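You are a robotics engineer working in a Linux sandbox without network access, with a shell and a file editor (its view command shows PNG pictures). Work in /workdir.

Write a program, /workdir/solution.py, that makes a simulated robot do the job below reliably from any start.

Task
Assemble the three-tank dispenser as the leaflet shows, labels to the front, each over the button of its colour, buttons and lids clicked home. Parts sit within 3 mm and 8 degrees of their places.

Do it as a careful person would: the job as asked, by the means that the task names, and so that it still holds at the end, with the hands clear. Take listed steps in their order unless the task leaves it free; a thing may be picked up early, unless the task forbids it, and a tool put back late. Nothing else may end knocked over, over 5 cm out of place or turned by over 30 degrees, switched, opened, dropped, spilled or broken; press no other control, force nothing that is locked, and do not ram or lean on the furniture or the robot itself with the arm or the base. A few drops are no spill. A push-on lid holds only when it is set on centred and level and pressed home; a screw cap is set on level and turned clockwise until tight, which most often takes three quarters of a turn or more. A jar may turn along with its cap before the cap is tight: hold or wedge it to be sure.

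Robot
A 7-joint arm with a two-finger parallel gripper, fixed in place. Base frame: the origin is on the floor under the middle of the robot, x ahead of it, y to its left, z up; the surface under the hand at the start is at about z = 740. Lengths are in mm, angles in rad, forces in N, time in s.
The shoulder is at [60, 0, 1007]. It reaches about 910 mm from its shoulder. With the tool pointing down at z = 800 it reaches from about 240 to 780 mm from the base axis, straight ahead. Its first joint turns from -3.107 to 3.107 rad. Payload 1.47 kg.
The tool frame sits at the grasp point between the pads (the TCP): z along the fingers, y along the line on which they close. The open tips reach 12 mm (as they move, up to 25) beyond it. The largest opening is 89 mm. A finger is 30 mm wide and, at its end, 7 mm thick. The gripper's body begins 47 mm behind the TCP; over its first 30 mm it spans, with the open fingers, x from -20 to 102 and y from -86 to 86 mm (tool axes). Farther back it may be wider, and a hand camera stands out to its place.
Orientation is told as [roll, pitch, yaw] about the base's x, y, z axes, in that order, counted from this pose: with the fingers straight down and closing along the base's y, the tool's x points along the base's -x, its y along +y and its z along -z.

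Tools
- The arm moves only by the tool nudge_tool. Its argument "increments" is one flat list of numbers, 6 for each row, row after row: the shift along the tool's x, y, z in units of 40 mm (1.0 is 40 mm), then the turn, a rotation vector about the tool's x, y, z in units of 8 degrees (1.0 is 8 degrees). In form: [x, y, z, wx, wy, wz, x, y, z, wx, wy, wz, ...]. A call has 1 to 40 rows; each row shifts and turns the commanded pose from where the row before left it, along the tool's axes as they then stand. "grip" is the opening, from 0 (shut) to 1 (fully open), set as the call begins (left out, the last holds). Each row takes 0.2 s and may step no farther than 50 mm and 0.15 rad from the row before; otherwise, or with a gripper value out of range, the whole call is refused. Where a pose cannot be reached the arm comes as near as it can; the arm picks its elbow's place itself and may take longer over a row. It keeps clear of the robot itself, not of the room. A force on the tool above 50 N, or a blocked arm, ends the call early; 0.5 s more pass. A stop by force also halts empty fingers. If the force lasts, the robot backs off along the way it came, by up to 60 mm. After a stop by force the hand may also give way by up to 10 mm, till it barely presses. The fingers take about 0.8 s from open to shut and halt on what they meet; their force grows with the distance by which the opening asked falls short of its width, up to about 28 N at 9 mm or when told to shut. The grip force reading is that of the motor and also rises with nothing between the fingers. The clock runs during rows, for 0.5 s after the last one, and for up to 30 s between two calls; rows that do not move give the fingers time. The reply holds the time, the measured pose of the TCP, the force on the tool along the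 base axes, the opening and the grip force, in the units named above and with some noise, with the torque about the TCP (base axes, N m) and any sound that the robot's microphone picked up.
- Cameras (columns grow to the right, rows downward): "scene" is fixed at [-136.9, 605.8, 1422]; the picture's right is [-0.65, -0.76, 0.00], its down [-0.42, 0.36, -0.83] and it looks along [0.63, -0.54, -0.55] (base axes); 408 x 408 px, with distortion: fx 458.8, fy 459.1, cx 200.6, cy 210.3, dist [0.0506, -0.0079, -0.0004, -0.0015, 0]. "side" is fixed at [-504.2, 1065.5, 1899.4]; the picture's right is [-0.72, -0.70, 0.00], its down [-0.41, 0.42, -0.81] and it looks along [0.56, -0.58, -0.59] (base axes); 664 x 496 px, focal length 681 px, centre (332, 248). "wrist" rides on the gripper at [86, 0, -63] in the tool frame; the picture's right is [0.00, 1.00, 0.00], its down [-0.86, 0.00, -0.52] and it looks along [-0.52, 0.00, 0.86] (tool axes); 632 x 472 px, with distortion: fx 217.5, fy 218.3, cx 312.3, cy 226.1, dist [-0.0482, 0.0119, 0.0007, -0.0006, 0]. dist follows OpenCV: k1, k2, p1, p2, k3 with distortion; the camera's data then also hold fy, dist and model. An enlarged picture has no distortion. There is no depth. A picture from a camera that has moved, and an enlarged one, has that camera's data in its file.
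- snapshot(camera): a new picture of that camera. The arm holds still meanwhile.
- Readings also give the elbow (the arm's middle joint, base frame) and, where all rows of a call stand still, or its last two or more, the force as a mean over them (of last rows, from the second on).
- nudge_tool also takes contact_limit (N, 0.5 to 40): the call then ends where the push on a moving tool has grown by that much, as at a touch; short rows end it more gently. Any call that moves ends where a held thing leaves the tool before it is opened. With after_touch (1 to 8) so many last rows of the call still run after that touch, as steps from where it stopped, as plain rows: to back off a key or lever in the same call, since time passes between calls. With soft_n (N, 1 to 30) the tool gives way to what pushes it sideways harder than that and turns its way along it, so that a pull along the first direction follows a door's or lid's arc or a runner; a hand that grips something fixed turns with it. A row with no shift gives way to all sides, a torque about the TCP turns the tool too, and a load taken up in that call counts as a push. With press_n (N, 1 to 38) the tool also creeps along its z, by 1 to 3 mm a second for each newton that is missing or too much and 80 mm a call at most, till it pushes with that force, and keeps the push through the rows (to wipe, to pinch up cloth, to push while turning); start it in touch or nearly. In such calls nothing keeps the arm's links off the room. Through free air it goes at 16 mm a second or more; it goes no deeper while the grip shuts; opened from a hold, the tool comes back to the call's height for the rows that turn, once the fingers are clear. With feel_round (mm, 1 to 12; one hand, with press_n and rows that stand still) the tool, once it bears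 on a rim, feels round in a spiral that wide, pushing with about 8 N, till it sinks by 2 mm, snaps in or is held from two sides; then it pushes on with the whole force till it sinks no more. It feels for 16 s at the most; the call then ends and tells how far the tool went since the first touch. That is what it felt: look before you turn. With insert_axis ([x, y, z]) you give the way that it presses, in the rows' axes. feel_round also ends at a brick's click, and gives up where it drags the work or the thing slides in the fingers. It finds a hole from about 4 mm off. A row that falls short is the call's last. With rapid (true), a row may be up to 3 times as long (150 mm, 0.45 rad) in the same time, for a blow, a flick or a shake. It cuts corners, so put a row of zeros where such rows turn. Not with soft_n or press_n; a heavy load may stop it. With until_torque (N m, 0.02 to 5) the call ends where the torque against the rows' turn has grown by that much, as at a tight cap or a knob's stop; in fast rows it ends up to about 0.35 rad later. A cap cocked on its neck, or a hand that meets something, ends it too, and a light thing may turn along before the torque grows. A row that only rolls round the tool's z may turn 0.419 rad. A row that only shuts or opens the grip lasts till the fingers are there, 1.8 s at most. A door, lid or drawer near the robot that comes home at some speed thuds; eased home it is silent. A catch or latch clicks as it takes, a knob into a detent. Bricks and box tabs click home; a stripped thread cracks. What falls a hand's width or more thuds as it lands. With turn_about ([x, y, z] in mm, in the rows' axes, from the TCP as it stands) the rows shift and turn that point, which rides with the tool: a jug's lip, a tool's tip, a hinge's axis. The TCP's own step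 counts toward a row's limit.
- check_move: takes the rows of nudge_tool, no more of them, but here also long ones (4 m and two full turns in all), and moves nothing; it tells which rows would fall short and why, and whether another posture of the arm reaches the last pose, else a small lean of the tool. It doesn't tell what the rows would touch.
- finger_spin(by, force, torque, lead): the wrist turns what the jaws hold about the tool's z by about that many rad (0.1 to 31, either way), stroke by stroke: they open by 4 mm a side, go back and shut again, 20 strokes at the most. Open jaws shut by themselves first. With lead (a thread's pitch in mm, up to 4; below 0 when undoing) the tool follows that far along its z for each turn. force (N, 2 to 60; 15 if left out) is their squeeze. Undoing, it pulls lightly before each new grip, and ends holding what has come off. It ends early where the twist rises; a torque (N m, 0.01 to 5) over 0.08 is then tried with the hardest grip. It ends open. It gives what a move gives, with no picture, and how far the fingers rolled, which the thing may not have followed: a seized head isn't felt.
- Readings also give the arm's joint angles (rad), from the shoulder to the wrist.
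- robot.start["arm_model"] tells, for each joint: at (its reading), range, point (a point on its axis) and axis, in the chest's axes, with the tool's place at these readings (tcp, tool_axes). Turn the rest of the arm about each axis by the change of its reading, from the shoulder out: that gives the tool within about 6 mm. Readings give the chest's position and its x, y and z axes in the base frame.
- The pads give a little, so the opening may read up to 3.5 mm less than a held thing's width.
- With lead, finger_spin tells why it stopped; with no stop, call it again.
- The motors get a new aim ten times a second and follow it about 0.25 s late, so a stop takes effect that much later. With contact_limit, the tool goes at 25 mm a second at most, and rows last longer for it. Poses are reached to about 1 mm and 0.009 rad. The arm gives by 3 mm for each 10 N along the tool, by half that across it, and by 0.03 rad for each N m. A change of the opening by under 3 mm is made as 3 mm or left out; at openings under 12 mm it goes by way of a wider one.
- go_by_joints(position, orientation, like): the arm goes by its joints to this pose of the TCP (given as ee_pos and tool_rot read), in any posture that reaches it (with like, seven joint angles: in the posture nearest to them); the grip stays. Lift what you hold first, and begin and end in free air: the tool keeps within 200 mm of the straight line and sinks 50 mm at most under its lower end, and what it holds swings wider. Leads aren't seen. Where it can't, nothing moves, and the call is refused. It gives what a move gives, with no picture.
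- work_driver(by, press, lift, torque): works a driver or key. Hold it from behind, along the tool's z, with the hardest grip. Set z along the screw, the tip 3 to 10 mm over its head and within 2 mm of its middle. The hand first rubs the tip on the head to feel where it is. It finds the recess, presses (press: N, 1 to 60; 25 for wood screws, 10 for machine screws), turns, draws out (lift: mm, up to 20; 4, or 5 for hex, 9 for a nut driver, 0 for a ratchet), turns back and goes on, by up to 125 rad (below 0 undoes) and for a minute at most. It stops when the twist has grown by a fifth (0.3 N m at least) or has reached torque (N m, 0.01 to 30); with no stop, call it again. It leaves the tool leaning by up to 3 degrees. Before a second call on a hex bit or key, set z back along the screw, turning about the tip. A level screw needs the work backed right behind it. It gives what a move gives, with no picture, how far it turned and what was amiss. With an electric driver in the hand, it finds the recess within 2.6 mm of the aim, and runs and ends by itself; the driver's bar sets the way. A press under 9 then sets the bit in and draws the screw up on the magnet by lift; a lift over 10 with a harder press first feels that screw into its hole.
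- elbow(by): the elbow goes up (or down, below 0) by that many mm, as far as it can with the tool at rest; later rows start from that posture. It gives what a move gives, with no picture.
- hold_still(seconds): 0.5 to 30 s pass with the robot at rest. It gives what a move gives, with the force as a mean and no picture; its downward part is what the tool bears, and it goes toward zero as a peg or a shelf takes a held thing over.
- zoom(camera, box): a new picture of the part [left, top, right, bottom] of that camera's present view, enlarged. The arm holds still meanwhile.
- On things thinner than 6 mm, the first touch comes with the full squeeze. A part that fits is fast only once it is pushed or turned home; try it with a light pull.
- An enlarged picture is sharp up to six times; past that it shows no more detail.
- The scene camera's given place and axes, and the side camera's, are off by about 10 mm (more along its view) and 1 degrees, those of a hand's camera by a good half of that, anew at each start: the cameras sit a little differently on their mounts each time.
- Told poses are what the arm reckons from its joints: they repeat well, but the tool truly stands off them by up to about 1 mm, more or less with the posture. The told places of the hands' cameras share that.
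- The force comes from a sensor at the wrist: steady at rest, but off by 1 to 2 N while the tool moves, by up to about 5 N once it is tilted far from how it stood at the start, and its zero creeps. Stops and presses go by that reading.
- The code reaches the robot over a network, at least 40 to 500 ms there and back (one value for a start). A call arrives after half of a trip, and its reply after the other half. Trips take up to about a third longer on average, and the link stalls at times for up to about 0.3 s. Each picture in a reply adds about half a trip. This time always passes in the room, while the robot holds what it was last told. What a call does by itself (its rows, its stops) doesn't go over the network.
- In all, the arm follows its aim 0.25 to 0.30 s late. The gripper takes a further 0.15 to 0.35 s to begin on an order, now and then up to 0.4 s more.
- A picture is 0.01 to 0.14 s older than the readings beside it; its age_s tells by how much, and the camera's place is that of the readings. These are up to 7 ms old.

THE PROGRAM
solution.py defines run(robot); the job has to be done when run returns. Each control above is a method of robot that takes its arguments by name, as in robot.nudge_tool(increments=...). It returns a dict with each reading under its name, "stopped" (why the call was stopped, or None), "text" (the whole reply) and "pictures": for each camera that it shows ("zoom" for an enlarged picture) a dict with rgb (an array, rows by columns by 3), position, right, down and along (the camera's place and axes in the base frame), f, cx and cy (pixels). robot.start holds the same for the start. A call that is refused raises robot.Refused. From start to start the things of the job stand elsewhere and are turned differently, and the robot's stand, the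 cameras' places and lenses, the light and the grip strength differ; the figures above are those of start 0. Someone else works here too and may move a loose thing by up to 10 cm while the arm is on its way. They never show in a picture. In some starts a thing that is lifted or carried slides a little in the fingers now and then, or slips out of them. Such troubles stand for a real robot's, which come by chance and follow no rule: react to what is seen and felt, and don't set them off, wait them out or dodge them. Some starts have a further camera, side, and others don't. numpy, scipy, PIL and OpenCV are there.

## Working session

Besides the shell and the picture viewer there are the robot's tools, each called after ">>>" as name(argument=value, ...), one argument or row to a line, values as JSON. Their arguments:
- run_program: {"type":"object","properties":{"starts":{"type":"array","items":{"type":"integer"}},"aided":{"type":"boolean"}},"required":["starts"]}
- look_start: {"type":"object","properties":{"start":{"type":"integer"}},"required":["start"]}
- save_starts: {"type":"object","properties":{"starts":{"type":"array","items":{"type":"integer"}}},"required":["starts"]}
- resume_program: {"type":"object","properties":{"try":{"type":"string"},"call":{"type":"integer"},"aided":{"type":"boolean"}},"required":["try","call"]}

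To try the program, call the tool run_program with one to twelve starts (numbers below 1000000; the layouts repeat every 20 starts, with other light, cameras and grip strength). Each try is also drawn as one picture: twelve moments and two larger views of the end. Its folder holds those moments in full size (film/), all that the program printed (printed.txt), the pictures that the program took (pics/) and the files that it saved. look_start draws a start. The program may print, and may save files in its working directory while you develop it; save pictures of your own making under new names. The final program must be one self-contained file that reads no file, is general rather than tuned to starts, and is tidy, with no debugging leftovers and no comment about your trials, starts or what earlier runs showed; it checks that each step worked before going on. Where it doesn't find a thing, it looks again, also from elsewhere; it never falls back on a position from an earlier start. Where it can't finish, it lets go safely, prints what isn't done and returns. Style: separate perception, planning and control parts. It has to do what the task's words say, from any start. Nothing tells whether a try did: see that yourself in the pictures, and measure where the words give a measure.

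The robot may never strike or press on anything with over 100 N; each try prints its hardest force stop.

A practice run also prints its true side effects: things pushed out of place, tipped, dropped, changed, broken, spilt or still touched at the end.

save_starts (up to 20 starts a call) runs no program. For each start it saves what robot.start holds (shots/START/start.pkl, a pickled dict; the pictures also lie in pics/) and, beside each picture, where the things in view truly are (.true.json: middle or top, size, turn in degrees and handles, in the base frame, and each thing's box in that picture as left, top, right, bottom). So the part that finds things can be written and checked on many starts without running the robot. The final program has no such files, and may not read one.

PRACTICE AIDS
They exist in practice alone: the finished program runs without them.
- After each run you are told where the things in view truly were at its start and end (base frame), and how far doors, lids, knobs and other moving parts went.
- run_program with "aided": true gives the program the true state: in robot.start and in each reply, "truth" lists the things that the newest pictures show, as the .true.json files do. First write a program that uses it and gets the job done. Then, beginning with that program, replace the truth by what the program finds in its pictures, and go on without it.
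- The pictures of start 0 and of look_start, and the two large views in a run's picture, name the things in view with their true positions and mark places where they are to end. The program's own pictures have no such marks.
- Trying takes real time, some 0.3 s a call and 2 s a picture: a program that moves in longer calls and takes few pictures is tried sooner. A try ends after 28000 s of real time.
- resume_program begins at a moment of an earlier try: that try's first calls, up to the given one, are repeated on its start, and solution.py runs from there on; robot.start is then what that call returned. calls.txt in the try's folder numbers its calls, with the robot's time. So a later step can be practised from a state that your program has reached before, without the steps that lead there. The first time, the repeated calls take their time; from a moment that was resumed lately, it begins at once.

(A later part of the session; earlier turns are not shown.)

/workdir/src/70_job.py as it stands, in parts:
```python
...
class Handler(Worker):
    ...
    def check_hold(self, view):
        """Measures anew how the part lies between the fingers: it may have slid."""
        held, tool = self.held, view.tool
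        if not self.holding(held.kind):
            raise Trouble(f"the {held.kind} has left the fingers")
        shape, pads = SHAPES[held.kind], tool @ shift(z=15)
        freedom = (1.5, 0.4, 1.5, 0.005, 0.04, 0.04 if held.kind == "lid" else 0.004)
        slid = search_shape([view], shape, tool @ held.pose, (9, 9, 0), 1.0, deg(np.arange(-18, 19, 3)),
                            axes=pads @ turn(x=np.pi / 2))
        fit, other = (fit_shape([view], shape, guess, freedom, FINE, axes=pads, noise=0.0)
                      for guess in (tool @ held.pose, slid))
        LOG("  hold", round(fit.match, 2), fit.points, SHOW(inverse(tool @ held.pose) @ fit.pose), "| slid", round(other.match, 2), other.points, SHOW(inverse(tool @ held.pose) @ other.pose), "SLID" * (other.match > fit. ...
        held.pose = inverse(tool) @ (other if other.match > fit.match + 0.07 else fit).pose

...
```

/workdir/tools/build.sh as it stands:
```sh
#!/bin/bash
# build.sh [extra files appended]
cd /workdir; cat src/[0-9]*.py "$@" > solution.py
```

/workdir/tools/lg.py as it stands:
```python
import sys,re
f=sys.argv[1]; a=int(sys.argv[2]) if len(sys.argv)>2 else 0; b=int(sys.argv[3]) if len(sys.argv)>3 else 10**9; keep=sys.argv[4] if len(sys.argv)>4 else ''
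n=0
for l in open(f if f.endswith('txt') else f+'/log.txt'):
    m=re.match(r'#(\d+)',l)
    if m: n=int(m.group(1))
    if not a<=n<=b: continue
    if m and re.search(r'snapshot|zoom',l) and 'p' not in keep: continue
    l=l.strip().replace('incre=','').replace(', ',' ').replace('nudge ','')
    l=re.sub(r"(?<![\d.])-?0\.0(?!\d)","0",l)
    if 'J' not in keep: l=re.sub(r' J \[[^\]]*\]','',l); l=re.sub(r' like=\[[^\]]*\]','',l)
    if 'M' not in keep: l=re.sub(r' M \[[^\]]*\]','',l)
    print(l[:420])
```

>>> run_program(
  starts=[7,0],
  aided=true,
)

```text
start 7: the program ran to its end; ended at 125 s after 68 calls; force stops 0; side effects: triple valve1 is still touched; picture: runs/020_start7/film.png
truly, at the start (base frame, mm): drip tray middle [74.0, 513.0, 752.0], turned -76.0 degrees; valve middle [719.0, -133.0, 770.0], turned 161.0 degrees; seal ring middle [488.0, 470.0, 744.0], turned 170.0 degrees; green label tank middle [280.0, 431.0, 785.0], turned -23.0 degrees; valve middle [397.0, 190.0, 770.0], turned -152.0 degrees; yellow label tank middle [376.0, 469.0, 785.0], turned -31.0 degrees; valve middle [630.0, -113.0, 770.0], turned -118.0 degrees; seal ring middle [155.0, 677.0, 744.0], turned -31.0 degrees; pink label tank middle [337.0, 581.0, 785.0], turned -51.0 degrees; green push button middle [521.0, 20.0, 753.0], turned -33.0 degrees; tank lid middle [565.0, 118.0, 752.0], turned -50.0 degrees; yellow push button middle [595.0, -45.0, 753.0], turned -29.0 degrees; tank lid middle [611.0, 57.0, 752.0], turned -48.0 degrees; pink push button middle [483.0, 63.0, 753.0], turned -53.0 degrees; tank lid middle [688.0, -51.0, 752.0], turned -57.0 degrees
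truly, at the end (base frame, mm): drip tray middle [74.0, 513.0, 752.0], turned -76.0 degrees; valve middle [719.0, -133.0, 770.0], turned 161.0 degrees; seal ring middle [488.0, 470.0, 744.0], turned 170.0 degrees; green label tank middle [280.0, 431.0, 785.0], turned -23.0 degrees; valve middle [211.0, 337.0, 788.0], turned 117.0 degrees; yellow label tank middle [376.0, 469.0, 785.0], turned -31.0 degrees; valve middle [630.0, -113.0, 770.0], turned -118.0 degrees; seal ring middle [155.0, 677.0, 744.0], turned -31.0 degrees; pink label tank middle [337.0, 581.0, 785.0], turned -51.0 degrees; green push button middle [521.0, 20.0, 753.0], turned -33.0 degrees; tank lid middle [565.0, 118.0, 752.0], turned -50.0 degrees; yellow push button middle [595.0, -45.0, 753.0], turned -29.0 degrees; tank lid middle [611.0, 57.0, 752.0], turned -48.0 degrees; pink push button middle [483.0, 63.0, 753.0], turned -53.0 degrees; tank lid middle [688.0, -51.0, 752.0], turned -57.0 degrees
CRASH ))
                                                                                                                                                                                            ~~~~~~~^~~~~~~~~~~~~~~~~~~~~~~~~~~~~~~~~~
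TypeError: can't multiply sequence by non-int of type 'numpy.bool'

start 0: the program ran to its end; ended at 124 s after 68 calls; force stops 0; side effects: triple valve1 is still touched; picture: runs/020_start0/film.png
truly, at the start (base frame, mm): drip tray middle [389.0, 252.0, 752.0], turned -90.0 degrees; valve middle [565.0, -281.0, 770.0], turned -42.0 degrees; seal ring middle [609.0, 182.0, 744.0], turned -131.0 degrees; green label tank middle [624.0, 259.0, 785.0], turned -110.0 degrees; valve middle [444.0, -61.0, 770.0], turned -110.0 degrees; seal ring middle [650.0, 98.0, 744.0], turned -12.0 degrees; yellow label tank middle [508.0, 134.0, 785.0], turned -65.0 degrees; valve middle [359.0, -106.0, 770.0], turned 175.0 degrees; seal ring middle [433.0, 106.0, 744.0], turned 165.0 degrees; pink label tank middle [541.0, 374.0, 785.0], turned -121.0 degrees; green push button middle [387.0, -326.0, 753.0], turned -69.0 degrees; tank lid middle [385.0, -176.0, 752.0], turned -136.0 degrees; yellow push button middle [443.0, -314.0, 753.0], turned -86.0 degrees; tank lid middle [492.0, -243.0, 752.0], turned -107.0 degrees; pink push button middle [422.0, -248.0, 753.0], turned -103.0 degrees; tank lid middle [439.0, -430.0, 752.0], turned 105.0 degrees
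truly, at the end (base frame, mm): drip tray middle [389.0, 252.0, 752.0], turned -90.0 degrees; valve middle [565.0, -281.0, 770.0], turned -42.0 degrees; seal ring middle [609.0, 182.0, 744.0], turned -131.0 degrees; green label tank middle [624.0, 259.0, 785.0], turned -110.0 degrees; valve middle [535.0, -373.0, 789.0], turned 100.0 degrees; seal ring middle [650.0, 98.0, 744.0], turned -12.0 degrees; yellow label tank middle [508.0, 134.0, 785.0], turned -65.0 degrees; valve middle [359.0, -106.0, 770.0], turned 175.0 degrees; seal ring middle [433.0, 106.0, 744.0], turned 165.0 degrees; pink label tank middle [541.0, 374.0, 785.0], turned -121.0 degrees; green push button middle [387.0, -326.0, 753.0], turned -69.0 degrees; tank lid middle [385.0, -176.0, 752.0], turned -136.0 degrees; yellow push button middle [443.0, -314.0, 753.0], turned -86.0 degrees; tank lid middle [492.0, -243.0, 752.0], turned -107.0 degrees; pink push button middle [422.0, -248.0, 753.0], turned -103.0 degrees; tank lid middle [439.0, -430.0, 752.0], turned 105.0 degrees
CRASH ))
                                                                                                                                                                                            ~~~~~~~^~~~~~~~~~~~~~~~~~~~~~~~~~~~~~~~~~
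TypeError: can't multiply sequence by non-int of type 'numpy.bool'
```

```bash
cd /workdir; sed -i 's/"SLID" \* (other.match > fit.match + 0.07)/"SLID" * bool(other.match > fit.match + 0.07)/' src/70_job.py; tools/build.sh tools/devlog.py; python3 tools/lg.py runs/020_start0 44 70 | cut -c1-260 | tail -32
```

```text
#67 [184.1 -104.3 -17.5 -0.2 0.4 149.9 35] -> 123.3 [535.6 -373.9 826.5] [-0.1 0.3 0.3] F [-0.1 0.1 -0.4] gap 11.5 27.5
CRASH Traceback (most recent call last):
File "solution.py" line 2379 in run
try: _run(Spy(robot))
~~~~^^^^^^^^^^^^
File "solution.py" line 2306 in run
job.assemble()
~~~~~~~~~~~~^^
File "solution.py" line 2296 in assemble
self.work()
~~~~~~~~~^^
File "solution.py" line 2284 in work
self.install(*step)
~~~~~~~~~~~~^^^^^^^
File "solution.py" line 2250 in install
self.fetch(kind bay)
~~~~~~~~~~^^^^^^^^^^^
File "solution.py" line 2089 in fetch
self.clear_away(grasp.in_way [(hand_shape(grasp.gap) grasp.pose)])
~~~~~~~~~~~~~~~^^^^^^^^^^^^^^^^^^^^^^^^^^^^^^^^^^^^^^^^^^^^^^^^^^^^^
File "solution.py" line 2021 in clear_away
self.set_aside(grasp.thing.tilt [([box((-200 0) (-115 115) (0 150))] self.scene.housing) *keep_free])
~~~~~~~~~~~~~~^^^^^^^^^^^^^^^^^^^^^^^^^^^^^^^^^^^^^^^^^^^^^^^^^^^^^^^^^^^^^^^^^^^^^^^^^^^^^^^^^^^^^^^^^^^^^^^
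File "solution.py" line 2007 in set_aside
self.check_hold(self.camera.close(apply(arm.pose held.corners) 10))
~~~~~~~~~~~~~~~^^^^^^^^^^^^^^^^^^^^^^^^^^^^^^^^^^^^^^^^^^^^^^^^^^^^^^
File "solution.py" line 1985 in check_hold
LOG("  hold" round(fit.match 2) fit.points SHOW(inverse(tool @ held.pose) @ fit.pose) "| slid" round(other.match 2) other.points SHOW(inverse(tool @ held.pose) @ other.pose) "SLID" * (other.match > fit.match + 0.07))
~~~~~~~^~~~~~~~~~~~~~~~~~~~~~~~~~~~~~~~~~
TypeError: can't multiply sequence by non-int of type 'numpy.bool'

END real 89 cpu 20
```

>>> run_program(
  starts=[7,0],
  aided=true,
)

```text
start 7: the program ran to its end; ended at 2129 s after 1165 calls; force stops 1, the hardest at 68 N; side effects: none; picture: runs/021_start7/film.png
truly, at the start (base frame, mm): drip tray middle [74.0, 513.0, 752.0], turned -76.0 degrees; valve middle [719.0, -133.0, 770.0], turned 161.0 degrees; seal ring middle [488.0, 470.0, 744.0], turned 170.0 degrees; green label tank middle [280.0, 431.0, 785.0], turned -23.0 degrees; valve middle [397.0, 190.0, 770.0], turned -152.0 degrees; yellow label tank middle [376.0, 469.0, 785.0], turned -31.0 degrees; valve middle [630.0, -113.0, 770.0], turned -118.0 degrees; seal ring middle [155.0, 677.0, 744.0], turned -31.0 degrees; pink label tank middle [337.0, 581.0, 785.0], turned -51.0 degrees; green push button middle [521.0, 20.0, 753.0], turned -33.0 degrees; tank lid middle [565.0, 118.0, 752.0], turned -50.0 degrees; yellow push button middle [595.0, -45.0, 753.0], turned -29.0 degrees; tank lid middle [611.0, 57.0, 752.0], turned -48.0 degrees; pink push button middle [483.0, 63.0, 753.0], turned -53.0 degrees; tank lid middle [688.0, -51.0, 752.0], turned -57.0 degrees
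truly, at the end (base frame, mm): drip tray middle [440.0, 290.0, 757.0], turned -45.0 degrees; valve middle [407.0, 371.0, 838.0], turned -110.0 degrees; seal ring middle [464.0, 315.0, 854.0], turned 178.0 degrees; green label tank middle [407.0, 372.0, 903.0], turned -45.0 degrees; valve middle [463.0, 315.0, 838.0], turned 56.0 degrees; seal ring middle [520.0, 258.0, 854.0], turned -90.0 degrees; yellow label tank middle [464.0, 315.0, 903.0], turned -45.0 degrees; valve middle [520.0, 259.0, 838.0], turned -101.0 degrees; seal ring middle [407.0, 372.0, 854.0], turned -30.0 degrees; pink label tank middle [521.0, 259.0, 903.0], turned -45.0 degrees; green push button middle [378.0, 343.0, 824.0], turned -45.0 degrees; tank lid middle [521.0, 259.0, 954.0], turned -45.0 degrees; yellow push button middle [435.0, 286.0, 824.0], turned -45.0 degrees; tank lid middle [464.0, 315.0, 954.0], turned -45.0 degrees; pink push button middle [491.0, 230.0, 824.0], turned 135.0 degrees; tank lid middle [407.0, 372.0, 954.0], turned 45.0 degrees
The dispenser is assembled.

start 0: the program ran to its end; ended at 92 s after 59 calls; force stops 1, the hardest at 99 N; side effects: none; picture: runs/021_start0/film.png
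truly, at the start (base frame, mm): drip tray middle [389.0, 252.0, 752.0], turned -90.0 degrees; valve middle [565.0, -281.0, 770.0], turned -42.0 degrees; seal ring middle [609.0, 182.0, 744.0], turned -131.0 degrees; green label tank middle [624.0, 259.0, 785.0], turned -110.0 degrees; valve middle [444.0, -61.0, 770.0], turned -110.0 degrees; seal ring middle [650.0, 98.0, 744.0], turned -12.0 degrees; yellow label tank middle [508.0, 134.0, 785.0], turned -65.0 degrees; valve middle [359.0, -106.0, 770.0], turned 175.0 degrees; seal ring middle [433.0, 106.0, 744.0], turned 165.0 degrees; pink label tank middle [541.0, 374.0, 785.0], turned -121.0 degrees; green push button middle [387.0, -326.0, 753.0], turned -69.0 degrees; tank lid middle [385.0, -176.0, 752.0], turned -136.0 degrees; yellow push button middle [443.0, -314.0, 753.0], turned -86.0 degrees; tank lid middle [492.0, -243.0, 752.0], turned -107.0 degrees; pink push button middle [422.0, -248.0, 753.0], turned -103.0 degrees; tank lid middle [439.0, -430.0, 752.0], turned 105.0 degrees
truly, at the end (base frame, mm): drip tray middle [389.0, 252.0, 752.0], turned -90.0 degrees; valve middle [565.0, -281.0, 770.0], turned -42.0 degrees; seal ring middle [609.0, 182.0, 744.0], turned -131.0 degrees; green label tank middle [624.0, 259.0, 785.0], turned -110.0 degrees; valve middle [444.0, -61.0, 770.0], turned -110.0 degrees; seal ring middle [650.0, 98.0, 744.0], turned -12.0 degrees; yellow label tank middle [508.0, 134.0, 785.0], turned -65.0 degrees; valve middle [359.0, -106.0, 770.0], turned 175.0 degrees; seal ring middle [433.0, 106.0, 744.0], turned 165.0 degrees; pink label tank middle [541.0, 374.0, 785.0], turned -121.0 degrees; green push button middle [387.0, -326.0, 753.0], turned -69.0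 degrees; tank lid middle [385.0, -176.0, 752.0], turned -136.0 degrees; yellow push button middle [443.0, -314.0, 753.0], turned -86.0 degrees; tank lid middle [492.0, -243.0, 752.0], turned -107.0 degrees; pink push button middle [422.0, -248.0, 753.0], turned -103.0 degrees; tank lid middle [439.0, -430.0, 752.0], turned 105.0 degrees
Stopped: stopped in row 1: the force on the tool passed its limit at 99 N (the readings are from after the stop); the commanded pose is now the measured one
Not done: tray, left button, middle button, right button, left valve, middle valve, right valve, left ring, middle ring, right ring, left tank, middle tank, right tank, left lid, middle lid, right lid
```

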